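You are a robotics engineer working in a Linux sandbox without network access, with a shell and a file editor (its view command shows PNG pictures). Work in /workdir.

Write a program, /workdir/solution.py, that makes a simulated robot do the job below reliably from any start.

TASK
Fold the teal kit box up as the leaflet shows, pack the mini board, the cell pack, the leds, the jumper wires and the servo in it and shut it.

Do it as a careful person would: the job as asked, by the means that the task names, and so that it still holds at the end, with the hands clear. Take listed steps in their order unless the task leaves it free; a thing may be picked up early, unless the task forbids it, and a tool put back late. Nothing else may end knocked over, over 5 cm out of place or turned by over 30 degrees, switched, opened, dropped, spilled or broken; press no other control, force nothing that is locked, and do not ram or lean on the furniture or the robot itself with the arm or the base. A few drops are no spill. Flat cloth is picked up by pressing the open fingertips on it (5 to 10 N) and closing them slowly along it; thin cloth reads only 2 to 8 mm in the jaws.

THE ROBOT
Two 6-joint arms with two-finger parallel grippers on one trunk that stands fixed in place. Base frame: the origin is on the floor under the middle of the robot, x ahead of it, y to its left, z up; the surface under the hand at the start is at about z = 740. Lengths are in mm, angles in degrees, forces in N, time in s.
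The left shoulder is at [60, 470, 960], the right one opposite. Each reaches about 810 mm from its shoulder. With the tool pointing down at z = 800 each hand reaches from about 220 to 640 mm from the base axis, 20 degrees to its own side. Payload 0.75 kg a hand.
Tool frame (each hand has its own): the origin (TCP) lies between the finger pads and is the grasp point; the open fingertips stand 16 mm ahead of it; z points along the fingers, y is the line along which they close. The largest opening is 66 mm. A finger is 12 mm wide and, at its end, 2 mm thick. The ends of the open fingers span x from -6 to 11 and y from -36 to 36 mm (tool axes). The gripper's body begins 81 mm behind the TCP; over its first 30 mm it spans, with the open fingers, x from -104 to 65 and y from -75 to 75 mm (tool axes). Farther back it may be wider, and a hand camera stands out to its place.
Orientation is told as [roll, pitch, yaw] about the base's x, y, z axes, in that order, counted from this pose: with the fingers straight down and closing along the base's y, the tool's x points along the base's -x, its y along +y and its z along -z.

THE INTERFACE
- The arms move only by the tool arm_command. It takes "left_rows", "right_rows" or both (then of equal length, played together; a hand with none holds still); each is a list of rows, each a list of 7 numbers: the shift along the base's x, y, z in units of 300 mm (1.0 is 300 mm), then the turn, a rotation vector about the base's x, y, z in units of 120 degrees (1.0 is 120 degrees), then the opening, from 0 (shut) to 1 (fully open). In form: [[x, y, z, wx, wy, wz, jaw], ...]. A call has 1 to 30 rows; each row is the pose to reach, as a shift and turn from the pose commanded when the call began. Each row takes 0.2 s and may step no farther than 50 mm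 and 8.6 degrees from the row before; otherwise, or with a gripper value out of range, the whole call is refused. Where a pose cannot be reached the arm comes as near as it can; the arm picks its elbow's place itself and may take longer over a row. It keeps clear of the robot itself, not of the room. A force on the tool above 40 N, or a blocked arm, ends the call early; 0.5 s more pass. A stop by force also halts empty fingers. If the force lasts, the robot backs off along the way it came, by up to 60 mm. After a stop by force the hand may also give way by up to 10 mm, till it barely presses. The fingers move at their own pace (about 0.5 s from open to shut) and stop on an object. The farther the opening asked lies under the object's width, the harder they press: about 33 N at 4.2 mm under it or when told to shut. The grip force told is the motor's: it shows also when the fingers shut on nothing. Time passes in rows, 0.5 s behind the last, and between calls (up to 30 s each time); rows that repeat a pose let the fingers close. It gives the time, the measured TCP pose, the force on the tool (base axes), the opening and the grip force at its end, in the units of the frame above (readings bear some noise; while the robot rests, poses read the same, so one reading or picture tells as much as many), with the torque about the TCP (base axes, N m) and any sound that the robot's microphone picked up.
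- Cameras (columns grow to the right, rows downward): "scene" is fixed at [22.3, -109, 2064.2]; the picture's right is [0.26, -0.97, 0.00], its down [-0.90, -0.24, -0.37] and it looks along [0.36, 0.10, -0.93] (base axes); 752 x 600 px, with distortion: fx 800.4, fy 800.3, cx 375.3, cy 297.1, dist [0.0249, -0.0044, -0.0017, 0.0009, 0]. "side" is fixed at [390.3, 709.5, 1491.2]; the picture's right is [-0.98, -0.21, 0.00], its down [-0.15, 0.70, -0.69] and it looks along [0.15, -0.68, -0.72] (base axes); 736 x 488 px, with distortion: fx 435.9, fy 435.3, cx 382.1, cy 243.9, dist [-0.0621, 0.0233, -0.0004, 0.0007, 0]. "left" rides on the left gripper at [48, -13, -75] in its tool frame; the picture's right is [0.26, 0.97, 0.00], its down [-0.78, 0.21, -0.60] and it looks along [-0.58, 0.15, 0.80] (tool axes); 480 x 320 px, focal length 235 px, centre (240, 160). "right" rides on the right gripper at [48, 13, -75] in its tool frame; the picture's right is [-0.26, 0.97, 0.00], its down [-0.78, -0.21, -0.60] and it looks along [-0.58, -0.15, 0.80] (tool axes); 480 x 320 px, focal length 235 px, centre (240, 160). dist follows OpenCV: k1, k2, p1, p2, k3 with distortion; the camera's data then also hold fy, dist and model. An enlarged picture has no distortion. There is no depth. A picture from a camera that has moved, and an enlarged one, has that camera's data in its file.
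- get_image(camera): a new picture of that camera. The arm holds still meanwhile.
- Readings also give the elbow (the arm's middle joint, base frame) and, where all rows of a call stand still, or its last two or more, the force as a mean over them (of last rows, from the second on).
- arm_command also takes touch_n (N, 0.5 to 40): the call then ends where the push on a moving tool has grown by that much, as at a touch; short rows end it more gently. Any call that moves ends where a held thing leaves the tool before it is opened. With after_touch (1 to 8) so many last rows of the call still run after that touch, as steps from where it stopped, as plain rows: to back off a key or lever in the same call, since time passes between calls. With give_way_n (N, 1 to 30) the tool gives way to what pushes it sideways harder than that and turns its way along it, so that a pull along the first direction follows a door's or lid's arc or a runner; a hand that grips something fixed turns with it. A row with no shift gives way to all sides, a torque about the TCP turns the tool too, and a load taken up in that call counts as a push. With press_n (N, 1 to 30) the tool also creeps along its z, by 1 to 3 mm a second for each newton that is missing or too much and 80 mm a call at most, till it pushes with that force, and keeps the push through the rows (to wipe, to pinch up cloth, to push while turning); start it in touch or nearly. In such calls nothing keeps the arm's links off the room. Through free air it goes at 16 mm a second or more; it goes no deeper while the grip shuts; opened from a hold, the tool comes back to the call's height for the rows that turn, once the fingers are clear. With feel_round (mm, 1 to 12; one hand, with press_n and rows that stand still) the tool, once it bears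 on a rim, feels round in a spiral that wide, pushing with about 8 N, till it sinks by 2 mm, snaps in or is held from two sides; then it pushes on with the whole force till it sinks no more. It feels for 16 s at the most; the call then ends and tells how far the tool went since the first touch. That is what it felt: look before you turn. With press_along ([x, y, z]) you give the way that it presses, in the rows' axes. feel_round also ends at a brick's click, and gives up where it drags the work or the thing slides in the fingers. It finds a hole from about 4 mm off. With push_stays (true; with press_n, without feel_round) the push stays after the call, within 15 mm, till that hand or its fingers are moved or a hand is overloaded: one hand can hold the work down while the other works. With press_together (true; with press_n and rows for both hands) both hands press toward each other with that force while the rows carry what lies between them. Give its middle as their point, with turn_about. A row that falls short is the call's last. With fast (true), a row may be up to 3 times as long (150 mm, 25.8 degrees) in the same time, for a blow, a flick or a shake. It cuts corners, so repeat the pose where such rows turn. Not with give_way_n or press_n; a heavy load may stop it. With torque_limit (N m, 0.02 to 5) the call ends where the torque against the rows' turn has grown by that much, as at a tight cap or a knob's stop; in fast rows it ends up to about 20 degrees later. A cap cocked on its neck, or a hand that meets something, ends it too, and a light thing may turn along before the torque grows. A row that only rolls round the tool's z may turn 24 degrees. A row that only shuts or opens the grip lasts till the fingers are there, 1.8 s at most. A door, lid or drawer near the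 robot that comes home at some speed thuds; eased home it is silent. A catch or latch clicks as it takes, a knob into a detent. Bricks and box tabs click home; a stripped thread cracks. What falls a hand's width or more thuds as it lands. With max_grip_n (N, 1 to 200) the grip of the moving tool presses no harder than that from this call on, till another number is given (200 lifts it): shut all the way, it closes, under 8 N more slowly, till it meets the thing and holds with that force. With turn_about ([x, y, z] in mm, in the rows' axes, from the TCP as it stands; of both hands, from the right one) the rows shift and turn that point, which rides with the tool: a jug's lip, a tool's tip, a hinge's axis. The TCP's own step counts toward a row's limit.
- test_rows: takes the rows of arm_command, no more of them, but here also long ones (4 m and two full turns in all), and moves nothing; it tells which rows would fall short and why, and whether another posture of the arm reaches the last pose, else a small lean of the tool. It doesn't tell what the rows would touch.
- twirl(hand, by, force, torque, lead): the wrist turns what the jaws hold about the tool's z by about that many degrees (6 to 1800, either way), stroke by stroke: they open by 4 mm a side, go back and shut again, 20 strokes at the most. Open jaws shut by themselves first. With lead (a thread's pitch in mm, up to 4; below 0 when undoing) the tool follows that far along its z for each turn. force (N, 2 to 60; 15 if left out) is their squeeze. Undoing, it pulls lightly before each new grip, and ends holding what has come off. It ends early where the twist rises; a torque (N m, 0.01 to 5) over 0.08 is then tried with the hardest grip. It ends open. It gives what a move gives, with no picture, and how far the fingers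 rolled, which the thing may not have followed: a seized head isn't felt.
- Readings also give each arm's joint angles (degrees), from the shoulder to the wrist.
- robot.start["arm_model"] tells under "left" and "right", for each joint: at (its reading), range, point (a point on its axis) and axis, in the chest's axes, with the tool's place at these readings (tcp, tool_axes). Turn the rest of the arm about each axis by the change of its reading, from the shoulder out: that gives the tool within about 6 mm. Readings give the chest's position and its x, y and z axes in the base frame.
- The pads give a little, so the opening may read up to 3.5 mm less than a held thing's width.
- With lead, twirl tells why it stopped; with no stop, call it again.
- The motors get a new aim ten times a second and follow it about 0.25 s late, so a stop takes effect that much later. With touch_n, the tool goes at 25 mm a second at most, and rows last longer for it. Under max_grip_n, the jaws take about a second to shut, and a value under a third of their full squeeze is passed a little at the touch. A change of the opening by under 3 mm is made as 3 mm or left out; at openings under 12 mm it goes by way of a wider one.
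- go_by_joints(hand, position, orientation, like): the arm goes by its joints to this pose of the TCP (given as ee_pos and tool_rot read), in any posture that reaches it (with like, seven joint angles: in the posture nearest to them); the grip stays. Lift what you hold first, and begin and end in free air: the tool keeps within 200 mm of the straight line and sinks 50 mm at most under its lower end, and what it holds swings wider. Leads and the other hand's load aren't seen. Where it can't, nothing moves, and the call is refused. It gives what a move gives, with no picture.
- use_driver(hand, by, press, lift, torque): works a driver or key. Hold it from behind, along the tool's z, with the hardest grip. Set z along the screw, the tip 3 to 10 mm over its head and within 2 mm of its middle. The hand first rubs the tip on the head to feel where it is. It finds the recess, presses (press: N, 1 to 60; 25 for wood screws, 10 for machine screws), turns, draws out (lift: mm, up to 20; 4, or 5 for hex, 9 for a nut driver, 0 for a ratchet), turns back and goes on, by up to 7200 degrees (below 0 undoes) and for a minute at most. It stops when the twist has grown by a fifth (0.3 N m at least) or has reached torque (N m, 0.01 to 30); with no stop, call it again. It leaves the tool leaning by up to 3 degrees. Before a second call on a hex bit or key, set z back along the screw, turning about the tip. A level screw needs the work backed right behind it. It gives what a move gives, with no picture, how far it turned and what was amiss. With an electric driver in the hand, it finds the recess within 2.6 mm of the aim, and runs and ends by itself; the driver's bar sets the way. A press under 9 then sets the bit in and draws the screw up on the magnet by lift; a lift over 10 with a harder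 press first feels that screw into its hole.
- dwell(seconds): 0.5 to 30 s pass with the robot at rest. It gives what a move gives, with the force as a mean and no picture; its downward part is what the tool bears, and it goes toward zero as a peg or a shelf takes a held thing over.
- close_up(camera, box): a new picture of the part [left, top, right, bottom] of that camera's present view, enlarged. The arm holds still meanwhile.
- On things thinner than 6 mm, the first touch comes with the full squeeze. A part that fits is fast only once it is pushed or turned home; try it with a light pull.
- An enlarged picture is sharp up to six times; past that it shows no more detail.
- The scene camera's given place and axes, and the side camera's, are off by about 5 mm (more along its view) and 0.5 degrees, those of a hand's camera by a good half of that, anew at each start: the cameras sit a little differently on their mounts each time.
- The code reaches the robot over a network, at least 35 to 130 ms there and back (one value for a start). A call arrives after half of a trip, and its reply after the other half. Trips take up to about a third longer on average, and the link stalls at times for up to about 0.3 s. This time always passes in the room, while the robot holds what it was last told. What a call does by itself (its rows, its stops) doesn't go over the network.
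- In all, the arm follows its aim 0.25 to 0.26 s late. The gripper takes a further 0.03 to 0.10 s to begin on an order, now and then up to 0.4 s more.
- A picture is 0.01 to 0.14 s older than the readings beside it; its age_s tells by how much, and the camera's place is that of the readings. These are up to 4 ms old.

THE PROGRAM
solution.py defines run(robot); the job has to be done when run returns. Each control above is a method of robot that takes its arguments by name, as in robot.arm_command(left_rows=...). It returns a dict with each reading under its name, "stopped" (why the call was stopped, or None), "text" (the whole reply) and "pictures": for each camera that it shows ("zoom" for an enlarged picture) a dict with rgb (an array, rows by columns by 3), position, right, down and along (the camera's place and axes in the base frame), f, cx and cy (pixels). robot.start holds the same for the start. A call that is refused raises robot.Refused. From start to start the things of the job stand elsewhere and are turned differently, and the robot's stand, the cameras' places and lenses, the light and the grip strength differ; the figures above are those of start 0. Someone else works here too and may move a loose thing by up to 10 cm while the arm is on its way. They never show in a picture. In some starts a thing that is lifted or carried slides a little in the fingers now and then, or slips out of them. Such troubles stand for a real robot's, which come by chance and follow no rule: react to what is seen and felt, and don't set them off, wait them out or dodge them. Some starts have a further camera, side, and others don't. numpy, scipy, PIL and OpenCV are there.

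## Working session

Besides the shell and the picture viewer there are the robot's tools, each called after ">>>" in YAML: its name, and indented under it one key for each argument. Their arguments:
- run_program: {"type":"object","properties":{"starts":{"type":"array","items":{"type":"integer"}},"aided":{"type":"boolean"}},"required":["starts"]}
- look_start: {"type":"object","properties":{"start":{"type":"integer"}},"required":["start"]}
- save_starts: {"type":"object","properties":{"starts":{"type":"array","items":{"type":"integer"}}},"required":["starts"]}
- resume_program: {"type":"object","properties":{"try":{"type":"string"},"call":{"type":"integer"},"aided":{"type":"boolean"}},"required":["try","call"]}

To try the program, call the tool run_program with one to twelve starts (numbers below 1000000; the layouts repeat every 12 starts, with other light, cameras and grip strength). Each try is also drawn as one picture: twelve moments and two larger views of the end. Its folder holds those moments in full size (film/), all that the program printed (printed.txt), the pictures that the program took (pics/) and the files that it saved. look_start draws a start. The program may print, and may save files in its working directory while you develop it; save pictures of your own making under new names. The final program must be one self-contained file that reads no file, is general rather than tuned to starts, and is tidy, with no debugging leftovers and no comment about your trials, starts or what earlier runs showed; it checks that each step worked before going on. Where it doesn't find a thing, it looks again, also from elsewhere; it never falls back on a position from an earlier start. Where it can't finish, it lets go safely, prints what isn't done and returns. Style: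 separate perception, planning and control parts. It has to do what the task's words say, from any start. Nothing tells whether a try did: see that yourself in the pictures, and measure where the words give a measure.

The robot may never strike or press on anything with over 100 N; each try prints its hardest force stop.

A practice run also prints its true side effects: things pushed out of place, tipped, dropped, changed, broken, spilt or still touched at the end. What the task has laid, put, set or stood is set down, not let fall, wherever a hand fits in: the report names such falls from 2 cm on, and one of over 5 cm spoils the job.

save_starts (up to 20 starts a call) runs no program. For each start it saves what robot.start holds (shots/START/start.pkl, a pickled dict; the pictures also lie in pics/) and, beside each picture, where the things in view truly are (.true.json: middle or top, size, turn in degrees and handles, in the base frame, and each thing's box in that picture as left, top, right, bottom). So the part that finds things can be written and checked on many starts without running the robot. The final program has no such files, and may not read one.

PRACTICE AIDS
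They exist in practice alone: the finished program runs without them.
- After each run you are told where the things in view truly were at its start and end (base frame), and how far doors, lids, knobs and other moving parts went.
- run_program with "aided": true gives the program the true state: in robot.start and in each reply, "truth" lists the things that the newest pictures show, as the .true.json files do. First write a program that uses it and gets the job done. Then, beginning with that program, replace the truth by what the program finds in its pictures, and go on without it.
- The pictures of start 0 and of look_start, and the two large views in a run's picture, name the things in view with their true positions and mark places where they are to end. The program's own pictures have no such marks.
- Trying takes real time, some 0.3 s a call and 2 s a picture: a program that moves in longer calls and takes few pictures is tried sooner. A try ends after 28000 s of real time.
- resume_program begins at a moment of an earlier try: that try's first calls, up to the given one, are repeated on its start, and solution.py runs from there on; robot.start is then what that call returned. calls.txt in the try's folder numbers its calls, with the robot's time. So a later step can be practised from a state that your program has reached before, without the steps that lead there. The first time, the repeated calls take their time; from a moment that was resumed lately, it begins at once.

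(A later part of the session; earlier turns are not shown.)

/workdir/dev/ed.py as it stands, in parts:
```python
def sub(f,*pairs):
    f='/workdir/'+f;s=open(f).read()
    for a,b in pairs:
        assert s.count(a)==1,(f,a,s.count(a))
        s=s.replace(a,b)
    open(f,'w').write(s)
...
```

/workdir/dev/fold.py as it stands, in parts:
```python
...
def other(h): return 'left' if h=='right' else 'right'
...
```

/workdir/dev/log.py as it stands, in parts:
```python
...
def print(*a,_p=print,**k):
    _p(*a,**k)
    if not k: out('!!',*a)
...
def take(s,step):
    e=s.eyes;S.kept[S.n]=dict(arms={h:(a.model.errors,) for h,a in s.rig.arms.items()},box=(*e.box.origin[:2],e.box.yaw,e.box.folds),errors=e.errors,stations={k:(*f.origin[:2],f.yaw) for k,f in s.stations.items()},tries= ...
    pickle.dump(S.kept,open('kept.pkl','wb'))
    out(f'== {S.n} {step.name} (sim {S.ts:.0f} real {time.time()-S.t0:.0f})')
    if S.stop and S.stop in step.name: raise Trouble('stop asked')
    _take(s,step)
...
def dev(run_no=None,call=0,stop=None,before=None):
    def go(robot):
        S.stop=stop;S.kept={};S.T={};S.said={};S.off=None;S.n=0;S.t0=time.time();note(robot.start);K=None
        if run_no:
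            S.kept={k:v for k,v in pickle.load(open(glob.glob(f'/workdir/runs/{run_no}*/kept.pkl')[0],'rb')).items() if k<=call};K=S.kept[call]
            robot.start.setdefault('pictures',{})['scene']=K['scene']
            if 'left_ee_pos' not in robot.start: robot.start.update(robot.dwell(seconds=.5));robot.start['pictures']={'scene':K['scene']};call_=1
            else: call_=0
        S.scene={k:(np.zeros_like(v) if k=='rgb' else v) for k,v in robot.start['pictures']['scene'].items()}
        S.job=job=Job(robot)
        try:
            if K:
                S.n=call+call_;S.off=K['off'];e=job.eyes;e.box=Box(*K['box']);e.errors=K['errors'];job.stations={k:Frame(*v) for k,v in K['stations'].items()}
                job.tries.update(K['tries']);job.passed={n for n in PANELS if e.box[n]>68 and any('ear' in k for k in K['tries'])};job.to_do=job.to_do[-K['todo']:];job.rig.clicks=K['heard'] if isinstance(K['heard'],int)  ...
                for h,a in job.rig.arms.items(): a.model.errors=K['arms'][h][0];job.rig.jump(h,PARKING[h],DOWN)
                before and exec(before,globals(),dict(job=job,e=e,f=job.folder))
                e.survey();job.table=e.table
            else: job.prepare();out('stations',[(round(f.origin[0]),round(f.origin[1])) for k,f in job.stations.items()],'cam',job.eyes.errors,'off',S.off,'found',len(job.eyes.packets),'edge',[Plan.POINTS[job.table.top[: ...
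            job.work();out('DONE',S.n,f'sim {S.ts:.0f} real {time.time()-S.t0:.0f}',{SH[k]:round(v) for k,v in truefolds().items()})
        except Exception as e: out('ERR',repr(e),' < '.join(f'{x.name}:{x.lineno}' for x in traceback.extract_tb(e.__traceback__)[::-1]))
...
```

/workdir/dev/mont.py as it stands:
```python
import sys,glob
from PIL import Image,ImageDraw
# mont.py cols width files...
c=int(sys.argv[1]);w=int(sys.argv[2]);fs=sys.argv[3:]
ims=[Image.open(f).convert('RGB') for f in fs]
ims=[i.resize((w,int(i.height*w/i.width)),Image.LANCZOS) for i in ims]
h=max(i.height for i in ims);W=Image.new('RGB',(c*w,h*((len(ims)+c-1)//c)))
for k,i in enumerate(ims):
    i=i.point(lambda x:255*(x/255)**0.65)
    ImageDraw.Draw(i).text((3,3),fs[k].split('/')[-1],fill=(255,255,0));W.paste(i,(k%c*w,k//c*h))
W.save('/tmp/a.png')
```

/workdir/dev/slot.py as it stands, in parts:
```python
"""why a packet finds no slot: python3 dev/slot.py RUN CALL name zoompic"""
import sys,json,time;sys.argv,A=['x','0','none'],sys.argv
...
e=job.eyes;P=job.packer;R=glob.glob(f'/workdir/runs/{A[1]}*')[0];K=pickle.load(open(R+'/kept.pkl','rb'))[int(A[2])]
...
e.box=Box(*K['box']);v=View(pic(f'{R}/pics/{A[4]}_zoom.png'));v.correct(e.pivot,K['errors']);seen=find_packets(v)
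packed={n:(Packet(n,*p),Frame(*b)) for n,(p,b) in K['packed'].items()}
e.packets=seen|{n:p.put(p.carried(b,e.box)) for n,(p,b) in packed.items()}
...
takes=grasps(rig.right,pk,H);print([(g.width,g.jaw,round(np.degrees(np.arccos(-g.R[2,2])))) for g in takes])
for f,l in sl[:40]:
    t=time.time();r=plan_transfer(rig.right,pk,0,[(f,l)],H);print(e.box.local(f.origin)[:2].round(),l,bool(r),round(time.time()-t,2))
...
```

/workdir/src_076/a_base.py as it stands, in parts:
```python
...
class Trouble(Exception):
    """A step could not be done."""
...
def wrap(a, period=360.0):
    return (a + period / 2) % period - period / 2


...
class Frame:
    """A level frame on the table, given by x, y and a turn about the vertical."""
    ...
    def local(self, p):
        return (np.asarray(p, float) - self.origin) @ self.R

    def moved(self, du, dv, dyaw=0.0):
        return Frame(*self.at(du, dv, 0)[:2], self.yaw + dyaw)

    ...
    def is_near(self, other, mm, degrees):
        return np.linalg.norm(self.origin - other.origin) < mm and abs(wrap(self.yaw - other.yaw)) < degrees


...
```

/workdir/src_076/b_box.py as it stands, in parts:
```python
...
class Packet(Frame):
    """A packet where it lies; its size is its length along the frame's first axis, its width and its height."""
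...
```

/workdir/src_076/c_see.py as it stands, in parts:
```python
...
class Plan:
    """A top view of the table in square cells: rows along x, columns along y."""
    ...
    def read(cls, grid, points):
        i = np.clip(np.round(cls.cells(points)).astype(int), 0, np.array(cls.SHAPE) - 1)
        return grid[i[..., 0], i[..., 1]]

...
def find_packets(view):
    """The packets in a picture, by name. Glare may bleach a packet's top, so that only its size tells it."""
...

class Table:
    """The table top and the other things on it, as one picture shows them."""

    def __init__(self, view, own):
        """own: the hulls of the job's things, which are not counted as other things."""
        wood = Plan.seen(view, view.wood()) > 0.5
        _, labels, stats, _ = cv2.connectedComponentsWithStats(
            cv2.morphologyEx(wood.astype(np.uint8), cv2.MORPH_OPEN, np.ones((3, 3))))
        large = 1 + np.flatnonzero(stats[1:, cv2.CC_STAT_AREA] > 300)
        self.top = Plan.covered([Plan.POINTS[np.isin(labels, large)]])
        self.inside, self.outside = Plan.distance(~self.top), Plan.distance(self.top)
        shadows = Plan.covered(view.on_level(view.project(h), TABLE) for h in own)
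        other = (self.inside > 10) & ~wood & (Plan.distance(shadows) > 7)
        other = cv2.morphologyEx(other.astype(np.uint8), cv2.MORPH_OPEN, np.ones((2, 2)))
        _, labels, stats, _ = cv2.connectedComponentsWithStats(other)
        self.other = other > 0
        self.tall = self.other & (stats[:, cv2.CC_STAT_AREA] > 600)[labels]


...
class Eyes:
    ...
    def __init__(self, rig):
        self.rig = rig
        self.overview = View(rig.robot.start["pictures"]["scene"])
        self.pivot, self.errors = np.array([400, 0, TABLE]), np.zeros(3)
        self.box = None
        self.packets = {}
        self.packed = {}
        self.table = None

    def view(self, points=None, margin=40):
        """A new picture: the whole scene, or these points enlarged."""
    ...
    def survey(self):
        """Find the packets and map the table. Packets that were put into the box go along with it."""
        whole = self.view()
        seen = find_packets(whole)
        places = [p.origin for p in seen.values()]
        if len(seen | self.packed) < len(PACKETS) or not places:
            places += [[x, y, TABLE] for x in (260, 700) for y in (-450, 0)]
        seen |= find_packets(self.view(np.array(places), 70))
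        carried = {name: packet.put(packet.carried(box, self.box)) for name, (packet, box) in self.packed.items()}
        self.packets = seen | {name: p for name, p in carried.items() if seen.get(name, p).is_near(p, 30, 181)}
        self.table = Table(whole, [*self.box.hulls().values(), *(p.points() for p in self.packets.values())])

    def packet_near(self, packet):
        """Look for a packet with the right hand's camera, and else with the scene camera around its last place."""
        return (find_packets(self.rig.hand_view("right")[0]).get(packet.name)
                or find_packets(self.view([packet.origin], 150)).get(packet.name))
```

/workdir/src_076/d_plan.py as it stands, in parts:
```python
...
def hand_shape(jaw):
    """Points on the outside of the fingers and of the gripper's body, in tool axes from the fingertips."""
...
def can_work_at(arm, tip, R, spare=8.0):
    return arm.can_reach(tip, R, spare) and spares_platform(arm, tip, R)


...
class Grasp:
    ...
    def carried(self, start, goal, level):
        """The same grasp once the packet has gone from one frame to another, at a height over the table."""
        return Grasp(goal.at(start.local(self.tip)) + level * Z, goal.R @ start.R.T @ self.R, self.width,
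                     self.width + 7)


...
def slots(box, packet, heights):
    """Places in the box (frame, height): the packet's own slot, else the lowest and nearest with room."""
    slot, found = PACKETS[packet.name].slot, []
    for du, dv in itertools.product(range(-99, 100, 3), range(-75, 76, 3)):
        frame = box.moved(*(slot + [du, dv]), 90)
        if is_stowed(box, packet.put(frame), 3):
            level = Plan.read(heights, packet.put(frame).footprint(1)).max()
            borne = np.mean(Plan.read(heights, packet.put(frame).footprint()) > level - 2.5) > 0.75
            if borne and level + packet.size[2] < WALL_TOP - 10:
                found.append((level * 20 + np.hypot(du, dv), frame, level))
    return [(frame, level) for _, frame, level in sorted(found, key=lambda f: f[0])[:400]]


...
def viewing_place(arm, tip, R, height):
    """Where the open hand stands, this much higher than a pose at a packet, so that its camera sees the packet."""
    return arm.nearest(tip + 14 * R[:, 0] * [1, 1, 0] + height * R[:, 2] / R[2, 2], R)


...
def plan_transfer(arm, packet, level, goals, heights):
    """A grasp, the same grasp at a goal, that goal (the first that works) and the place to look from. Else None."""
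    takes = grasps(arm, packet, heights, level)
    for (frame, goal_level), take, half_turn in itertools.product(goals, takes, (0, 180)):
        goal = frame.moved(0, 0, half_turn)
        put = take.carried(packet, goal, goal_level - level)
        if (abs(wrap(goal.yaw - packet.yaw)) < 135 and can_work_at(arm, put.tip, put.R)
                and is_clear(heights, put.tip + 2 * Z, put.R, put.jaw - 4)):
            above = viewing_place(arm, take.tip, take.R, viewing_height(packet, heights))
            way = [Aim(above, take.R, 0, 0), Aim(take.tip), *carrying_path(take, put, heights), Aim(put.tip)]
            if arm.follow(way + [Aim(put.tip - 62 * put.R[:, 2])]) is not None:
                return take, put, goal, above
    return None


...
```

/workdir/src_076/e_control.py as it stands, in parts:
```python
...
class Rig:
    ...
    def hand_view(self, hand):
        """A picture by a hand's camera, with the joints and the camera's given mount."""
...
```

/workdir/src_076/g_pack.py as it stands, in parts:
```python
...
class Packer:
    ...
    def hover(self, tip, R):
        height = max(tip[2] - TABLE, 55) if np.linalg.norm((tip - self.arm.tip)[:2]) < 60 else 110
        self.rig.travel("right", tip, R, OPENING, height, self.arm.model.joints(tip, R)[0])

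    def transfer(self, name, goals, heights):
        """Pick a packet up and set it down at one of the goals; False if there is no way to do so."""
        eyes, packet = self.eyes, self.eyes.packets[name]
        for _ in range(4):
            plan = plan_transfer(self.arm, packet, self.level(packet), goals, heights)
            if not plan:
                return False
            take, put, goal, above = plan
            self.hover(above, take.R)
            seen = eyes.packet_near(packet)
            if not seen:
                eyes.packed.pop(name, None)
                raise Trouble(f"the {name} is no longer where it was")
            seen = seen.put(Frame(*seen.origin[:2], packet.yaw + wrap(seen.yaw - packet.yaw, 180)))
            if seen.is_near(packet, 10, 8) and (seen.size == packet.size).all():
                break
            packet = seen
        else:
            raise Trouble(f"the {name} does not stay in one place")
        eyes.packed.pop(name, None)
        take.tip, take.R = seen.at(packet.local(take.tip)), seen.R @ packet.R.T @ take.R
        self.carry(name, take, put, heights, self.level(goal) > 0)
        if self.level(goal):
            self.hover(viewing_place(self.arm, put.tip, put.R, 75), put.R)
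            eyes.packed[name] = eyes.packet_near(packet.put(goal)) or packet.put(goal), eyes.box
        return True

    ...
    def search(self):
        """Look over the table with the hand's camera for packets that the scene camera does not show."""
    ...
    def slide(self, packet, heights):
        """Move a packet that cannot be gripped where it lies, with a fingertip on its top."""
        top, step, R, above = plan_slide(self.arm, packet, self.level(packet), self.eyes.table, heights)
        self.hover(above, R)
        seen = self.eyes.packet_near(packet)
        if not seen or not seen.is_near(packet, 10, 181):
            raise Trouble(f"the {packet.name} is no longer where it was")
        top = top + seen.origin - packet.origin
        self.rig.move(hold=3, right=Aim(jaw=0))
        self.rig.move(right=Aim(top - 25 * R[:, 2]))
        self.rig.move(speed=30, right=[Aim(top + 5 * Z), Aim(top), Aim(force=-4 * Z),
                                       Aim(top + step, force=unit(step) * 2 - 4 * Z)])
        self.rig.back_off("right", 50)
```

```bash
cd /workdir; n=$(grep -n "pack the" runs/078_start365/log.txt | head -1 | cut -d: -f1); sed -n "$n,+112p" runs/078_start365/log.txt | cut -c1-170 | grep -v "clear_view\|set_down:9[36]"
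```

```text
== 467 pack the mini board (sim 702 real 404)
  468 hover:34 R -36,-148,58 e -3,-1,-2 F 1,1,1 | 
  hand sees mini board [-2.1  1.1] 0 [72. 44. 17.]
  470 carry:73 R -53,-147,33 e -3,-1,-2 F 1,-0,2 | 
  471 carry:74 R -53,-147,3 e -3,-1,-2 F 0,1,2 | 
  472 carry:75 R -48,-146,5 e -1,-1,-2 F -4,-1,1 | 
  473 carry:76 R -48,-147,5 e -1,-1,-2 F -2,-1,1 w42.8 | 
  474 carry:79 R -39,31,78 e -1,-2,-3 F -4,-6,0 w42.8 | BW=28 
  475 look [ 403.7 -142.1] -0.0 q0.90 err [ 2.4 -0.5 -0.8] LID=-0(12)
  478 set_down:97 R -37,35,6 e 1,1,-2 F -3,-5,2 | 
  479 set_down:98 R -39,33,67 e -1,-0,-3 F -0,1,-3 | 
  480 hover:34 R -41,32,79 e -3,-1,-4 F -0,0,-3 | 
  481 hover:34 R -39,16,79 e -1,-3,-4 F 4,6,-2 | 
  hand sees mini board [1.  4.6] 0 [72. 44. 17.]
  485 look [ 403.7 -141.9] -0.1 q0.89 err [ 2.4 -1.3 -0.9] LID=-0(12)
== 487 pack the jumper wires (sim 730 real 419)
  488 hover:34 R 54,-246,57 e -3,-2,-3 F 1,-0,2 | 
  hand sees jumper wires [-0.4  1.2] 0 [70. 30. 16.]
  490 carry:73 R 65,-236,34 e -2,-1,-1 F -5,-2,1 | 
  491 carry:74 R 64,-236,2 e -3,-1,-3 F -0,-0,2 | 
  492 carry:75 R 68,-235,4 e -2,-1,-4 F -4,-2,1 | 
  493 carry:76 R 68,-234,4 e -2,-0,-4 F -2,-0,1 w28.4 | 
  494 carry:79 R 11,33,79 e -1,-1,-3 F -5,-5,0 w28.4 | 
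  495 look [ 403.8 -141.7] -0.0 q0.89 err [ 2.5 -1.1 -0.8] LID=-0(12)
  498 set_down:97 R 12,35,6 e -1,1,-2 F -3,-3,2 | 
  499 set_down:98 R 10,32,67 e -2,-2,-3 F 0,0,-1 | 
  500 hover:34 R 11,33,80 e -1,-1,-3 F 1,0,-4 | 
  501 hover:34 R 12,17,78 e 0,-3,-5 F 3,5,-3 | 
  hand sees jumper wires [0.4 2.4] 2 [70. 30. 16.]
  505 look [ 403.7 -142. ] -0.1 q0.88 err [ 2.4 -1.4 -0.9] LID=-0(12)
== 507 pack the cell pack (sim 756 real 436)
  508 hover:34 R 41,-158,97 e -3,1,-6 F -2,-1,1 | 
  hand sees cell pack [-1.2  2. ] 1 [54. 32. 16.]
  510 carry:73 R 40,-145,31 e -4,-2,-4 F -3,-2,2 | 
  511 carry:74 R 40,-144,2 e -3,-1,-3 F -0,-1,2 | 
  512 carry:75 R 44,-142,6 e -2,1,-2 F -5,-1,1 | 
  513 carry:76 R 45,-141,6 e -1,1,-2 F -3,-0,2 w31.0 | 
  515 carry:79 R 44,-29,81 e -1,-1,-2 F -5,-5,0 |  STOP:stopped in row 6 (right hand): the held thing left the tool;
!! pack the cell pack: the cell pack is not in the fingers
  516 let_go:117 R 43,-29,150 e -1,-1,-1 F -0,-0,-3 | 
  519 look [ 403.7 -142. ] -0.1 q0.89 err [ 2.4 -1.4 -0.9] LID=-0(12)
== 521 pack the servo (sim 775 real 446)
  522 hover:34 R 98,-167,98 e -5,-1,-4 F -2,-0,1 | 
  hand sees servo [-0.6  0.4] 0 [44. 36. 18.]
  524 carry:73 R 110,-156,34 e -0,-2,-1 F -6,-2,2 w61.3 | 
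  525 carry:74 R 107,-155,2 e -3,-0,-3 F -1,-1,2 w61.3 | 
  526 carry:75 R 111,-153,6 e -2,1,-2 F -6,-2,2 w61.3 | 
  527 carry:76 R 113,-152,6 e -0,2,-2 F -1,-1,2 w34.8 | 
  528 carry:79 R -44,-38,80 e -1,-2,-3 F 6,4,-2 w34.8 | 
  529 look [ 403.7 -142.1] -0.1 q0.89 err [ 2.4 -1.4 -0.9] LID=-0(12)
  532 set_down:97 R -41,-33,7 e 1,1,-1 F -1,-2,3 | 
  533 set_down:98 R -44,-36,67 e -1,-0,-3 F 1,1,-3 | 
  534 hover:34 R -44,-36,80 e -1,-0,-3 F 1,-0,-3 | 
  535 hover:34 R -44,-52,80 e -1,-2,-3 F 4,5,-2 | 
!! scene sees servo None None None
  540 look [ 403.8 -142.1] -0.1 q0.90 err [ 2.5 -1.5 -0.9] LID=-0(12)
== 542 pack the cell pack (sim 801 real 462)
  543 hover:34 R 29,-163,97 e -6,0,-6 F -2,-2,1 | 
  hand sees cell pack [-0.2  2. ] 1 [54. 32. 16.]
  545 carry:73 R 33,-149,32 e -3,-2,-3 F -3,-2,2 | 
  546 carry:74 R 33,-148,1 e -3,-1,-4 F -1,-2,4 | 
  547 carry:75 R 38,-146,5 e -2,0,-3 F -5,-2,2 | 
  548 carry:76 R 38,-145,6 e -1,1,-2 F -3,-2,2 w31.0 | 
  549 carry:79 R 44,-29,79 e -1,-1,-4 F -5,-6,0 w31.0 | 
  550 look [ 403.8 -142. ] -0.1 q0.88 err [ 2.5 -1.4 -0.9] LID=-0(12)
  553 set_down:97 R 47,-26,7 e 0,1,-1 F -4,-3,2 | 
  554 set_down:98 R 44,-30,65 e -1,-2,-5 F 0,0,-3 | 
  555 hover:34 R 44,-30,79 e -1,-2,-4 F 1,0,-4 | 
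  556 hover:34 R 43,-46,77 e -2,-4,-6 F 6,5,-1 | 
  hand sees cell pack [0.6 0.4] 1 [54. 32. 16.]
  560 look [ 403.8 -142. ] -0.1 q0.91 err [ 2.5 -1.4 -0.9] LID=-0(12)
== 562 pack the leds (sim 827 real 478)
  563 hover:34 R 221,-170,57 e -0,1,-3 F 0,-1,2 | 
  hand sees leds [-0.7  1.7] 1 [48. 34. 17.]
  565 carry:73 R 221,-150,38 e 3,3,2 F -2,-1,1 | 
  566 carry:74 R 216,-150,4 e -2,-1,-2 F -12,-5,5 | 
  567 carry:75 R 218,-149,6 e -1,1,-1 F -12,-3,3 | 
  568 carry:76 R 220,-148,5 e 0,1,-2 F 10,2,3 w32.3 | 
  569 carry:79 R 38,-35,79 e -2,-1,-4 F 7,4,-1 w32.3 | 
  570 look [ 403.8 -142. ] -0.1 q0.89 err [ 2.5 -1.4 -0.9] LID=-0(12)
  573 set_down:97 R 41,-31,21 e -1,3,-1 F -1,-0,2 | 
  574 set_down:98 R 39,-41,80 e -1,-0,-3 F -0,-1,-2 | 
  575 hover:34 R 40,-42,93 e -0,-2,-4 F 0,0,-3 | 
  576 hover:34 R 39,-57,92 e -1,-2,-5 F 5,5,-1 | 
  hand sees leds [ 0.4 12.7] -2 [48. 34. 17.]
  580 look [ 403.9 -142.1] -0.1 q0.90 err [ 2.6 -1.4 -0.9] LID=-0(12)
== 582 shut the lid (sim 853 real 495)
  583 press:24 R -1,-81,108 e -1,1,-2 F -4,-1,1 | 
  584 look [ 403.9 -142.1] -0.1 q0.91 err [ 2.6 -1.4 -0.9] LID=-1(12)
  585 press:28 R -2,-81,72 e -2,1,-2 F 1,0,2 | 
  586 press:29 R -2,-81,60 e -2,1,-2 F -1,-0,20 | 
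  587 look [ 403.8 -142. ] -0.1 q0.90 err [ 2.5 -1.4 -0.9] LID=-1(12)
  588 shut_lid:438 L -0,341,59 e -0,-2,-1 F -4,2,3 | LID=-0 
  589 shut_lid:439 L -2,62,79 e -2,-4,2 F -3,6,4 | nbe=90 BW=90 LID=48 fbe=90 
  590 shut_lid:442 R -0,-137,134 e -0,-2,-1 F 4,2,-2 | 
  591 tuck_in:412 L -3,59,64 e -3,-1,-3 F -5,6,4 R -1,-135,107 e -1,0,-3 F -5,-2,0 | LID=64 
  592 tuck_in:416 R -0,-124,119 e -0,1,-1 F 0,0,-4 | box(405,-131,0 y-1 t0) TK=65 
```

```bash
cd /workdir; python3 dev/mont.py 2 720 runs/078_start360/pics/627_right.png runs/078_start360/pics/634_right.png runs/078_start365/pics/$(ls runs/078_start365/pics | grep right.png | tail -5 | head -1) runs/078_start360/pics/632_zoom.png; python3 - <<'E'
import re,glob
import numpy as np
for f in sorted(glob.glob('/workdir/runs/07[4-8]*/log.txt')):
    L=open(f).read().split('\n')
    for i,l in enumerate(L):
        if ' sees ' in l and any('set_down:98' in x for x in L[i-4:i]) and not any('==' in x for x in L[i-4:i]):
            m=re.search(r'sees ([a-z ]+) \[\s*([-\d.]+)\s+([-\d.]+)\s*\] (-?\d+)',l)
            if not m or np.hypot(float(m[2]),float(m[3]))>6 or 'scene' in l: print(f.split('/')[3],l)
E
```

```text
075_start341   hand sees mini board [3.2 8.2] 1 [72. 44. 17.]
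075_start345 !! scene sees servo [ 1.9 -2.6] 0 [44. 36. 18.]
075_start346   hand sees leds [3.3 7.9] 1 [48. 34. 17.]
076_start348   hand sees jumper wires [ 2. 11.] 1 [70. 30. 16.]
076_start349   hand sees cell pack [3.5 5.7] 0 [54. 32. 16.]
076_start352 !! scene sees jumper wires [  2.3 -14.7] 0 [70. 30. 16.]
076_start354 !! scene sees servo None None None
076_start358 !! scene sees leds [ 1.6 -3.7] 0 [48. 34. 17.]
078_start360   hand sees servo [3.1 5.6] 1 [44. 36. 18.]
078_start360   hand sees jumper wires [0.6 9.1] 1 [70. 30. 16.]
078_start361   hand sees mini board [2.6 5.8] 0 [72. 44. 17.]
078_start361   hand sees servo [3.9 7.5] 1 [44. 36. 18.]
078_start364 !! scene sees servo None None None
078_start365 !! scene sees servo None None None
078_start365   hand sees leds [ 0.4 12.7] -2 [48. 34. 17.]
078_start366 !! scene sees servo None None None
078_start366   hand sees jumper wires [-2.7  5.4] 0 [70. 30. 16.]
078_start369   hand sees jumper wires [1.8 6. ] 0 [70. 30. 16.]
```

View /tmp/a.png

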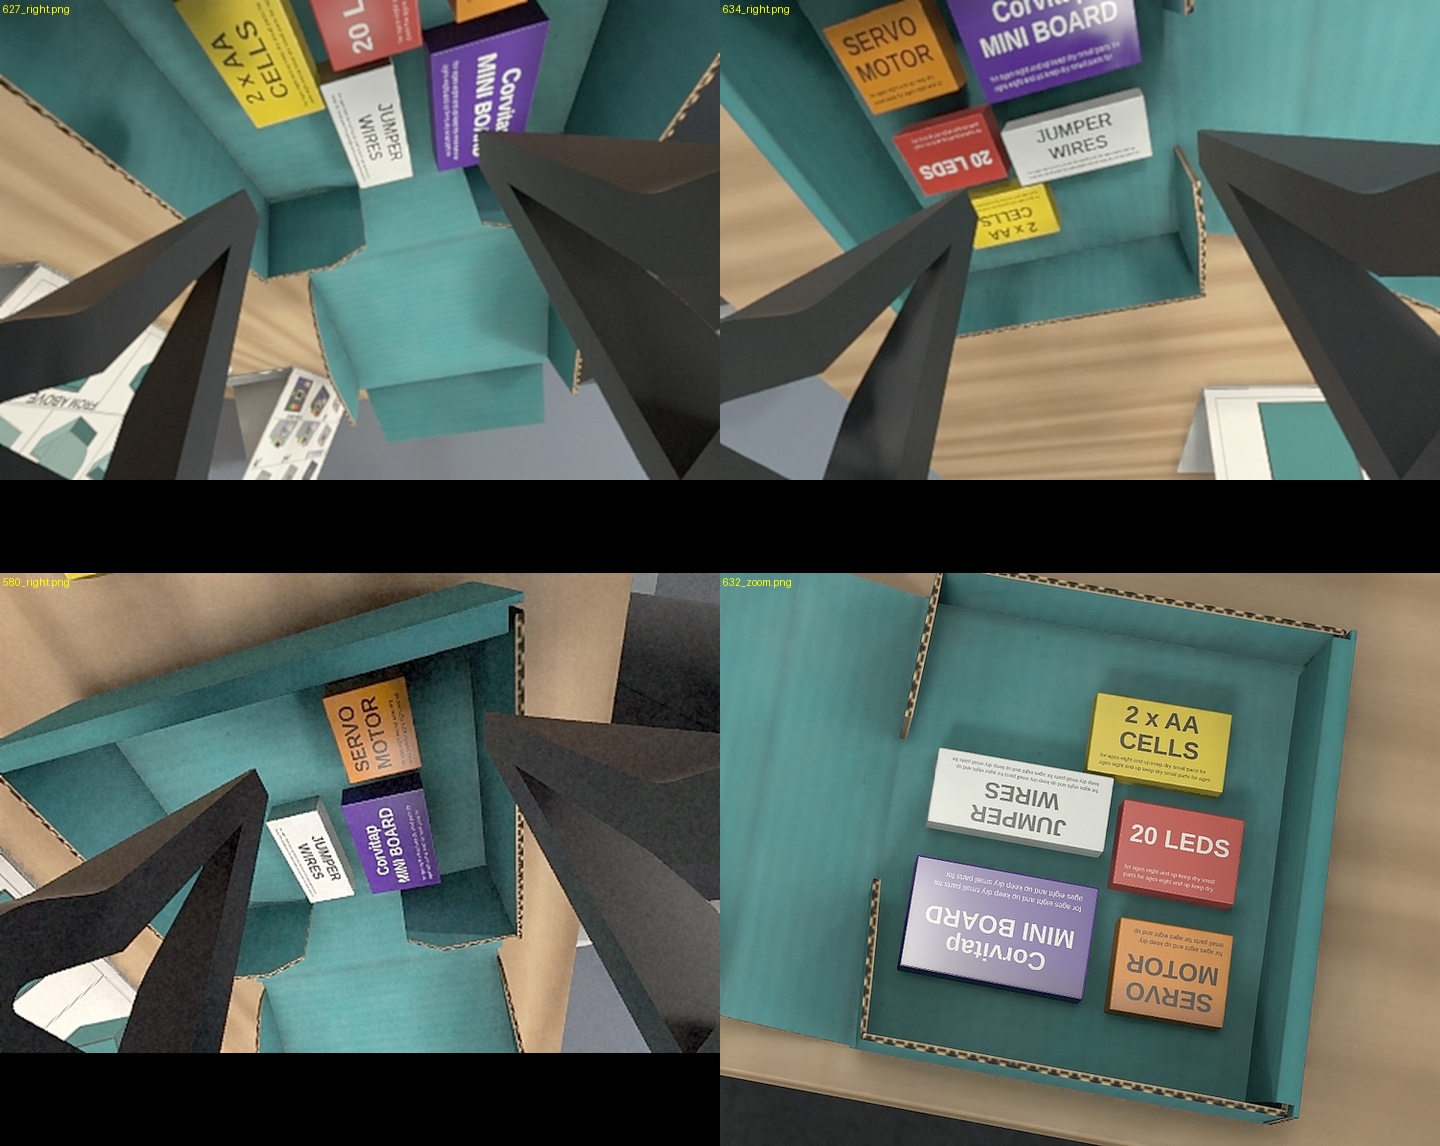

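```bash
cd /workdir; python3 - <<'E'
import sys;sys.path.insert(0,'dev')
from ed import *
sub('src/c_see.py',
("""        carried = {name: packet.put(packet.carried(box, self.box)) for name, (packet, box) in self.packed.items()}
        self.packets = seen | {name: p for name, p in carried.items() if seen.get(name, p).is_near(p, 30, 181)}
""","""        for name, sightings in self.packed.items():
            known = [packet.put(packet.carried(box, self.box)) for packet, box in sightings[-2:]]
            if name not in seen or any(seen[name].is_near(p, 30, 181) for p in known):
                seen[name] = most_central(known + [p for p in seen.values() if p.name == name])
        self.packets = seen
"""),
("""        return (find_packets(self.rig.hand_view("right")[0]).get(packet.name)
                or find_packets(self.view([packet.origin], 150)).get(packet.name))
""","""        seen = (find_packets(self.rig.hand_view("right")[0]).get(packet.name)
                or find_packets(self.view([packet.origin], 150)).get(packet.name))
        if seen and packet.name in self.packed:
            self.packed[packet.name].append((seen, self.box))
        return seen
"""),
("""class Table:
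""","""def most_central(packets):
    \"\"\"Of some estimates of a packet the one nearest to the rest, or of two the later: shade or a wall may mislead.\"\"\"
    return min(reversed(packets), key=lambda p: sum(np.linalg.norm(p.origin - other.origin) for other in packets))


class Table:
"""),
("        self.packed = {}\n","        self.packed = {}        # for each packet in the box: where it was put and seen, with the box's place then\n"))
sub('src/g_pack.py',
("""    def transfer(self, name, goals, heights):
""","""    def sight(self, packet):
        \"\"\"The packet as it lies now.\"\"\"
        seen = self.eyes.packet_near(packet)
        if not seen:
            self.eyes.packed.pop(packet.name, None)
            raise Trouble(f"the {packet.name} is no longer where it was")
        return seen.put(Frame(*seen.origin[:2], packet.yaw + wrap(seen.yaw - packet.yaw, 180)))

    def transfer(self, name, goals, heights):
"""),
("""            seen = eyes.packet_near(packet)
            if not seen:
                eyes.packed.pop(name, None)
                raise Trouble(f"the {name} is no longer where it was")
            seen = seen.put(Frame(*seen.origin[:2], packet.yaw + wrap(seen.yaw - packet.yaw, 180)))
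""","""            seen = self.sight(packet)
"""),
("""            self.hover(viewing_place(self.arm, put.tip, put.R, 75), put.R)
            eyes.packed[name] = eyes.packet_near(packet.put(goal)) or packet.put(goal), eyes.box
""","""            eyes.packed[name] = [(packet.put(goal), eyes.box)]
            self.hover(viewing_place(self.arm, put.tip, put.R, 75), put.R)
            eyes.packet_near(packet.put(goal))
"""),
("""        seen = self.eyes.packet_near(packet)
        if not seen or not seen.is_near(packet, 10, 181):
            raise Trouble(f"the {packet.name} is no longer where it was")
        top = top + seen.origin - packet.origin
""","""        seen = self.sight(packet)
        if not seen.is_near(packet, 10, 181):
            raise Trouble(f"the {packet.name} lies elsewhere than it seemed")
        self.eyes.packed.pop(packet.name, None)
        top = top + seen.origin - packet.origin
"""))
sub('src/d_plan.py',
("""    for du, dv in itertools.product(range(-99, 100, 3), range(-75, 76, 3)):
        frame = box.moved(*(slot + [du, dv]), 90)
""","""    for du, dv, yaw in itertools.product(range(-99, 100, 3), range(-90, 91, 3), (90, 0)):
        frame = box.moved(*(slot + [du, dv]), yaw)
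"""),
("found.append((level * 20 + np.hypot(du, dv), frame, level))","found.append((level * 20 + np.hypot(du, dv) + 30 * (yaw == 0), frame, level))"))
sub('dev/log.py',
("packed={n:((*p.origin[:2],p.yaw,p.size),(*b.origin[:2],b.yaw)) for n,(p,b) in e.packed.items()}","packed={n:[((*p.origin[:2],p.yaw,p.size),(*b.origin[:2],b.yaw)) for p,b in l] for n,l in e.packed.items()}"),
("e.packed={n:(Packet(n,*p),Frame(*b)) for n,(p,b) in K.get('packed',{}).items()}","e.packed={n:[(Packet(n,*p),Frame(*b)) for p,b in (l if isinstance(l,list) else [l])] for n,l in K.get('packed',{}).items()}"))
sub('dev/slot.py',("for n,(p,b) in K['packed'].items()}","for n,l in K['packed'].items() for p,b in [l[-1] if isinstance(l,list) else l]}"))
E
ls runs/078_start365/pics | grep "zoom.png" | tail -12 | tr '\n' ' '; grep -n packed dev/*.py | cut -c1-100
```

```text
581_zoom.png 584_zoom.png 586_zoom.png 594_zoom.png 604_zoom.png 606_zoom.png 614_zoom.png 624_zoom.png 626_zoom.png 628_zoom.png 631_zoom.png 653_zoom.png dev/log.py:70:    e=s.eyes;S.kept[S.n]=dict(arms={h:(a.model.errors,) for h,a in s.rig.arms.items()}
dev/log.py:89:                job.tries.update(K['tries']);job.passed={n for n in PANELS if e.box[n]
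dev/mc.py:33:        e.packets=others|{name:p};e.packed={};tr=[];rig.warn=set();rig.plat=999
dev/slot.py:9:packed={n:(Packet(n,*p),Frame(*b)) for n,l in K['packed'].items() for p,b in [l[-1] if
dev/slot.py:10:e.packets=seen|{n:p.put(p.carried(b,e.box)) for n,(p,b) in packed.items()}
```

```bash
cd /workdir; python3 dev/slot.py 078_start365 562 leds 606 | head -50 | cut -c1-150
```

```text
leds [ 218.5 -152.     0. ] -84 [ 218.5 -152.     0. ]
cell pack [ 45.6 -27.7   0. ] -89 [ 46.7 -31.8   0. ]
jumper wires [12.3 36.1  0. ] -88 [14.  31.7  0. ]
servo [-43.  -35.9   0. ] -90 [-41.3 -37.7   0. ]
mini board [-37.1  37.8   0. ] -90 [-36.3  33.    0. ]
400 0.46216821670532227
[(np.float64(34.0), np.float64(58.0), 6), (np.float64(34.0), np.float64(58.0), 6), (np.float64(48.0), 66.0, 6), (np.float64(48.0), 66.0, 6)]
[  1. -34.] 3.0 False 0.01
[ -2. -34.] 3.0 False 0.01
[  1. -37.] 3.0 False 0.01
[  1. -31.] 3.0 False 0.01
[  4. -34.] 3.0 False 0.01
[ -2. -37.] 3.0 False 0.01
[ -2. -31.] 3.0 False 0.01
[  4. -37.] 3.0 False 0.01
[  4. -31.] 3.0 False 0.01
[  1. -28.] 3.0 False 0.01
[  7. -34.] 3.0 False 0.01
[ -2. -28.] 3.0 False 0.01
[  4. -28.] 3.0 False 0.01
[  7. -37.] 3.0 False 0.01
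[  7. -31.] 3.0 False 0.01
[  7. -28.] 3.0 False 0.01
[  1. -25.] 3.0 False 0.01
[ -2. -25.] 3.0 False 0.01
[  4. -25.] 3.0 False 0.01
[  7. -25.] 3.0 False 0.01
[49. 26.] 3.0 False 0.01
[52. 26.] 3.0 False 0.01
[49. 29.] 3.0 False 0.01
[55. 26.] 3.0 False 0.01
[52. 29.] 3.0 False 0.01
[49. 32.] 3.0 False 0.01
[58. 26.] 3.0 False 0.01
[55. 29.] 3.0 False 0.01
[52. 32.] 3.0 False 0.01
[49. 35.] 3.0 False 0.01
[61. 26.] 3.0 False 0.01
[58. 29.] 3.0 False 0.01
[55. 32.] 3.0 False 0.01
[52. 35.] 3.0 False 0.01
[49. 38.] 3.0 False 0.01
[61. 29.] 3.0 False 0.01
[58. 32.] 3.0 False 0.01
[55. 35.] 3.0 False 0.01
[52. 38.] 3.0 False 0.01
[49. 41.] 3.0 False 0.01
[[ 0  0  0  0  0  0  0  0  0  0  0  0  0  0  0  0  0  0  0  0  0  0  0  0  0  0  0  0  0  0  0  0  0  0  0  0  0  0  0  0  0  0  0  0  0  0  0  0]
 [ 0  0  0  0  0  0  0  0  0  0  0  0  0  0  0  0  0  0  0  0  0  0  0  0  0  0  0  0  0  0  0  0  0  0  0  0  0  0  0  0  0  0  0  0  0  0  0  0]
 [ 0  0  0  0  0  0  0  0  0  0  0  0  0  0  0  0  0  0  0  0  0  0  0  0  0  0  0  0  0  0  0  0  0  0  0  0  0  0  0  0  0  0  0  0  0  0  0  0]
```

```bash
cd /workdir; python3 - <<'E'
s=open('dev/slot.py').read()
i=s.index("for f,l in sl[:40]:")
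s=s[:i]+"""t=time.time();r=plan_transfer(rig.right,pk,0,sl,H);print(r and (e.box.local(r[2].origin),r[2].yaw-e.box.yaw,r[1].tip[2]-TABLE,r[0].width),time.time()-t,sum(l<5 for f,l in sl))
for f,l in sl[:1]:
  for take in takes:
    for ht in (0,180):
        goal=f.moved(0,0,ht);put=take.carried(pk,goal,l)
        P_=put.tip+2*Z+hand_shape(put.jaw-4)@put.R.T;g=P_[:,2]-TABLE-Plan.read(H,P_)
        print(take.width,ht,round(wrap(goal.yaw-pk.yaw)),can_work_at(rig.right,put.tip,put.R),g.min().round(1),e.box.local(P_[g.argmin()]).round())
"""
open('dev/slot.py','w').write(s)
E
python3 dev/slot.py 078_start365 562 leds 606 | tail -10 | cut -c1-150
```

```text
[(np.float64(34.0), np.float64(58.0), 6), (np.float64(34.0), np.float64(58.0), 6), (np.float64(48.0), 66.0, 6), (np.float64(48.0), 66.0, 6)]
(array([ 40., -34.,   0.]), 90.0, np.float64(21.522642316338306), np.float64(34.0)) 0.1383199691772461 60
34.0 0 -6 True -2.3 [-22. -41.  16.]
34.0 180 174 True -2.3 [-22. -27.  16.]
34.0 0 -6 True -2.2 [-22. -41.  16.]
34.0 180 174 True -2.2 [-22. -27.  16.]
48.0 0 -6 True -22.4 [-17. -73.  39.]
48.0 180 174 True -22.4 [ 19. -74.  39.]
48.0 0 -6 True -22.1 [-15. -73.  39.]
48.0 180 174 True -22.1 [ 17. -74.  39.]
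```

```bash
cd /workdir; python3 - <<'E'
import sys;sys.path.insert(0,'dev')
from ed import *
sub('src/d_plan.py',("put.R, put.jaw - 4)):","put.R, put.width - 2)):"))
E
python3 dev/slot.py 078_start365 562 leds 606 | tail -10 | head -2| cut -c1-150; sh dev/dev.sh
```

```text
[(np.float64(34.0), np.float64(58.0), 6), (np.float64(34.0), np.float64(58.0), 6), (np.float64(48.0), 66.0, 6), (np.float64(48.0), 66.0, 6)]
(array([  1., -34.,   0.]), 90.0, np.float64(8.522642316338306), np.float64(34.0)) 0.05346941947937012 60
```

>>> run_program:
  starts: [360,365,370,371,372,373,374,375,376,377,378,379]
  aided: true

```text
start 360: the program ran to its end; ended at 896 s after 602 calls; force stops 0; side effects: none; picture: runs/079_start360/film.png
truly, at the start (base frame, mm): teal kit box middle [443.0, 68.0, 741.0], turned 9.0 degrees; mini board middle [384.0, -216.0, 748.0], turned -107.0 degrees; teal kit box inside top [443.0, 70.0, 743.0], turned 9.0 degrees; cell pack middle [647.0, -316.0, 748.0], turned -90.0 degrees; leds middle [450.0, -325.0, 748.0], turned -126.0 degrees; jumper wires middle [676.0, -205.0, 748.0], turned 17.0 degrees; servo middle [485.0, -204.0, 749.0], turned 90.0 degrees; teal kit box left side middle [324.0, 50.0, 741.0], turned to 0.0 degrees (shut 90.0, open 0.0); teal kit box left back ear middle [308.0, 156.0, 741.0], turned to 0.0 degrees (shut 90.0, open 0.0); teal kit box back wall middle [426.0, 178.0, 741.0], turned to -0.0 degrees (shut 90.0, open 0.0); teal kit box left front ear middle [340.0, -56.0, 741.0], turned to -0.0 degrees (shut 90.0, open 0.0); teal kit box inner wall middle [470.0, -105.0, 741.0], turned to -0.0 degrees (shut 90.0, open 0.0); teal kit box front wall middle [460.0, -41.0, 741.0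], turned to -0.0 degrees (shut 90.0, open 0.0); teal kit box left lid wing middle [302.0, 269.0, 741.0], turned to 0.0 degrees (shut 90.0, open 0.0); teal kit box wall top middle [465.0, -73.0, 741.0], turned to -0.0 degrees (shut 90.0, open 0.0); teal kit box lid middle [410.0, 282.0, 741.0], turned to 0.0 degrees (shut 90.0, open 0.0)
truly, at the end (base frame, mm): teal kit box middle [408.0, -132.0, 741.0], turned 0.0 degrees; mini board middle [369.0, -99.0, 751.0], turned 89.0 degrees; teal kit box inside top [408.0, -131.0, 743.0], turned 0.0 degrees; cell pack middle [456.0, -154.0, 751.0], turned -89.0 degrees; leds middle [412.0, -165.0, 751.0], turned -90.0 degrees; jumper wires middle [419.0, -99.0, 751.0], turned 90.0 degrees; servo middle [367.0, -169.0, 752.0], turned 89.0 degrees; green keycap middle [395.0, 542.0, 746.0], turned -88.0 degrees; purple keycap middle [395.0, 492.0, 746.0], turned -92.0 degrees; white keycap middle [447.0, 542.0, 746.0], turned -96.0 degrees; orange keycap middle [395.0, 442.0, 746.0], turned -87.0 degrees; blue keycap middle [447.0, 492.0, 746.0], turned -94.0 degrees; red keycap middle [447.0, 442.0, 746.0], turned -90.0 degrees; pink keycap middle [499.0, 542.0, 746.0], turned -89.0 degrees; keypad case middle [495.0, 662.0, 757.0], turned -90.0 degrees; yellow keycap middle [499.0, 492.0, 746.0], turned -83.0 degrees
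truly, parts that move: teal kit box left side turns from 90 (shut) to 0 (open) degrees: 0 at the start, 0 to 161.7 on the way, 89.6 at the end; teal kit box left back ear turns from 90 (shut) to 0 (open) degrees: 0 at the start, -78.9 to 166.5 on the way, 89.5 at the end; teal kit box back wall turns from 90 (shut) to 0 (open) degrees: -0 at the start, -0.1 to 90.4 on the way, 88.5 at the end; teal kit box left front ear turns from 90 (shut) to 0 (open) degrees: -0 at the start, -78 to 164.9 on the way, 89.6 at the end; teal kit box inner wall turns from 90 (shut) to 0 (open) degrees: -0 at the start, -0 to 110.5 on the way, 90.6 at the end; teal kit box front wall turns from 90 (shut) to 0 (open) degrees: -0 at the start, -0 to 90.5 on the way, 89.5 at the end; teal kit box left lid wing turns from 90 (shut) to 0 (open) degrees: 0 at the start, -0.2 to 172 on the way, 92.2 at the end; teal kit box wall top turns from 90 (shut) to 0 (open) degrees: -0 at the start, -0.2 to 98.2 on the way, 88.7 at the end

start 365: the program ran to its end; ended at 896 s after 610 calls; force stops 0; side effects: none; picture: runs/079_start365/film.png
truly, at the start (base frame, mm): teal kit box middle [485.0, 54.0, 741.0], turned -9.0 degrees; mini board middle [351.0, -267.0, 748.0], turned 45.0 degrees; teal kit box inside top [485.0, 56.0, 743.0], turned -9.0 degrees; cell pack middle [464.0, -201.0, 748.0], turned 157.0 degrees; leds middle [620.0, -282.0, 748.0], turned 96.0 degrees; jumper wires middle [468.0, -364.0, 748.0], turned 36.0 degrees; servo middle [512.0, -284.0, 749.0], turned -125.0 degrees; teal kit box left side middle [365.0, 72.0, 741.0], turned to 0.0 degrees (shut 90.0, open 0.0); teal kit box left front ear middle [349.0, -34.0, 741.0], turned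 to -0.0 degrees (shut 90.0, open 0.0); teal kit box left back ear middle [382.0, 179.0, 741.0], turned to 0.0 degrees (shut 90.0, open 0.0); teal kit box front wall middle [468.0, -55.0, 741.0], turned to -0.0 degrees (shut 90.0, open 0.0); teal kit box back wall middle [501.0, 164.0, 741.0], turned to -0.0 degrees (shut 90.0, open 0.0); teal kit box wall top middle [463.0, -87.0, 741.0], turned to -0.0 degrees (shut 90.0, open 0.0); teal kit box inner wall middle [458.0, -119.0, 741.0], turned to -0.0 degrees (shut 90.0, open 0.0); teal kit box left lid wing middle [409.0, 288.0, 741.0], turned to 0.0 degrees (shut 90.0, open 0.0); teal kit box right side middle [604.0, 36.0, 741.0], turned to -0.0 degrees (shut 90.0, open 0.0)
truly, at the end (base frame, mm): teal kit box middle [397.0, -137.0, 741.0], turned -1.0 degrees; mini board middle [359.0, -105.0, 751.0], turned -90.0 degrees; teal kit box inside top [397.0, -135.0, 743.0], turned -1.0 degrees; cell pack middle [443.0, -171.0, 751.0], turned 92.0 degrees; leds middle [397.0, -176.0, 751.0], turned 90.0 degrees; jumper wires middle [409.0, -106.0, 751.0], turned 90.0 degrees; servo middle [349.0, -174.0, 752.0], turned -91.0 degrees; white keycap middle [397.0, 492.0, 746.0], turned -96.0 degrees; keypad case middle [445.0, 612.0, 757.0], turned -90.0 degrees; purple keycap middle [345.0, 442.0, 746.0], turned -92.0 degrees; blue keycap middle [397.0, 442.0, 746.0], turned -94.0 degrees; pink keycap middle [449.0, 492.0, 746.0], turned -89.0 degrees; orange keycap middle [345.0, 392.0, 746.0], turned -87.0 degrees; yellow keycap middle [449.0, 442.0, 746.0], turned -83.0 degrees; red keycap middle [397.0, 392.0, 746.0], turned -90.0 degrees; brass knob middle [515.0, 472.0, 748.0], turned -90.0 degrees
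truly, parts that move: teal kit box left side turns from 90 (shut) to 0 (open) degrees: 0 at the start, 0 to 161.9 on the way, 89.7 at the end; teal kit box left front ear turns from 90 (shut) to 0 (open) degrees: -0 at the start, -78.5 to 166.2 on the way, 89.6 at the end; teal kit box left back ear turns from 90 (shut) to 0 (open) degrees: 0 at the start, -78.8 to 165.7 on the way, 89.5 at the end; teal kit box front wall turns from 90 (shut) to 0 (open) degrees: -0 at the start, -0.1 to 90.4 on the way, 89.5 at the end; teal kit box back wall turns from 90 (shut) to 0 (open) degrees: -0 at the start, -0.1 to 90.4 on the way, 88 at the end; teal kit box wall top turns from 90 (shut) to 0 (open) degrees: -0 at the start, -0.1 to 98.1 on the way, 88.5 at the end; teal kit box inner wall turns from 90 (shut) to 0 (open) degrees: -0 at the start, -0.9 to 109.3 on the way, 90.8 at the end; teal kit box left lid wing turns from 90 (shut) to 0 (open) degrees: 0 at the start, 0 to 172 on the way, 88.3 at the end

start 370: the program ran to its end; ended at 907 s after 613 calls; force stops 0; side effects: none; picture: runs/079_start370/film.png
truly, at the start (base frame, mm): teal kit box middle [412.0, 95.0, 741.0], turned -18.0 degrees; mini board middle [283.0, -230.0, 748.0], turned 164.0 degrees; teal kit box inside top [413.0, 96.0, 743.0], turned -18.0 degrees; cell pack middle [422.0, -317.0, 748.0], turned 13.0 degrees; leds middle [617.0, -209.0, 748.0], turned -172.0 degrees; jumper wires middle [460.0, -176.0, 748.0], turned -87.0 degrees; servo middle [513.0, -286.0, 749.0], turned 89.0 degrees; teal kit box left side middle [297.0, 132.0, 741.0], turned to 0.0 degrees (shut 90.0, open 0.0); teal kit box left front ear middle [264.0, 30.0, 741.0], turned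 to -0.0 degrees (shut 90.0, open 0.0); teal kit box front wall middle [378.0, -11.0, 741.0], turned to -0.0 degrees (shut 90.0, open 0.0); teal kit box wall top middle [368.0, -41.0, 741.0], turned to -0.0 degrees (shut 90.0, open 0.0); teal kit box left back ear middle [331.0, 235.0, 741.0], turned to 0.0 degrees (shut 90.0, open 0.0); teal kit box back wall middle [446.0, 200.0, 741.0], turned to -0.0 degrees (shut 90.0, open 0.0); teal kit box inner wall middle [358.0, -72.0, 741.0], turned to -0.0 degrees (shut 90.0, open 0.0); teal kit box right side middle [527.0, 57.0, 741.0], turned to -0.0 degrees (shut 90.0, open 0.0); teal kit box right front ear middle [493.0, -45.0, 741.0], turned to -0.0 degrees (shut 90.0, open 0.0)
truly, at the end (base frame, mm): teal kit box middle [406.0, -130.0, 741.0], turned 0.0 degrees; mini board middle [369.0, -95.0, 751.0], turned -89.0 degrees; teal kit box inside top [406.0, -128.0, 743.0], turned 0.0 degrees; cell pack middle [455.0, -157.0, 751.0], turned 90.0 degrees; leds middle [410.0, -165.0, 751.0], turned 90.0 degrees; jumper wires middle [422.0, -95.0, 751.0], turned -90.0 degrees; servo middle [363.0, -168.0, 752.0], turned 92.0 degrees; white keycap middle [347.0, 543.0, 746.0], turned -96.0 degrees; blue keycap middle [347.0, 493.0, 746.0], turned -94.0 degrees; pink keycap middle [399.0, 542.0, 746.0], turned -89.0 degrees; orange keycap middle [295.0, 443.0, 746.0], turned -87.0 degrees; yellow keycap middle [399.0, 493.0, 746.0], turned -83.0 degrees; red keycap middle [347.0, 443.0, 746.0], turned -90.0 degrees; keypad case middle [395.0, 663.0, 757.0], turned -90.0 degrees; brass knob middle [465.0, 522.0, 748.0], turned -90.0 degrees; brass knob middle [465.0, 462.0, 748.0], turned -90.0 degrees
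truly, parts that move: teal kit box left side turns from 90 (shut) to 0 (open) degrees: 0 at the start, 0 to 161.5 on the way, 89.6 at the end; teal kit box left front ear turns from 90 (shut) to 0 (open) degrees: -0 at the start, -78.4 to 165.9 on the way, 89.6 at the end; teal kit box front wall turns from 90 (shut) to 0 (open) degrees: -0 at the start, -0 to 90.4 on the way, 89.5 at the end; teal kit box wall top turns from 90 (shut) to 0 (open) degrees: -0 at the start, -0.2 to 98.3 on the way, 89.1 at the end; teal kit box left back ear turns from 90 (shut) to 0 (open) degrees: 0 at the start, -78.4 to 165.8 on the way, 89.5 at the end; teal kit box back wall turns from 90 (shut) to 0 (open) degrees: -0 at the start, -0.1 to 90.4 on the way, 87.9 at the end; teal kit box inner wall turns from 90 (shut) to 0 (open) degrees: -0 at the start, -1 to 109.7 on the way, 90.2 at the end; teal kit box right side turns from 90 (shut) to 0 (open) degrees: -0 at the start, -0 to 162 on the way, 89.6 at the end

start 371: the program ran to its end; ended at 1038 s after 661 calls; force stops 0; side effects: none; picture: runs/079_start371/film.png
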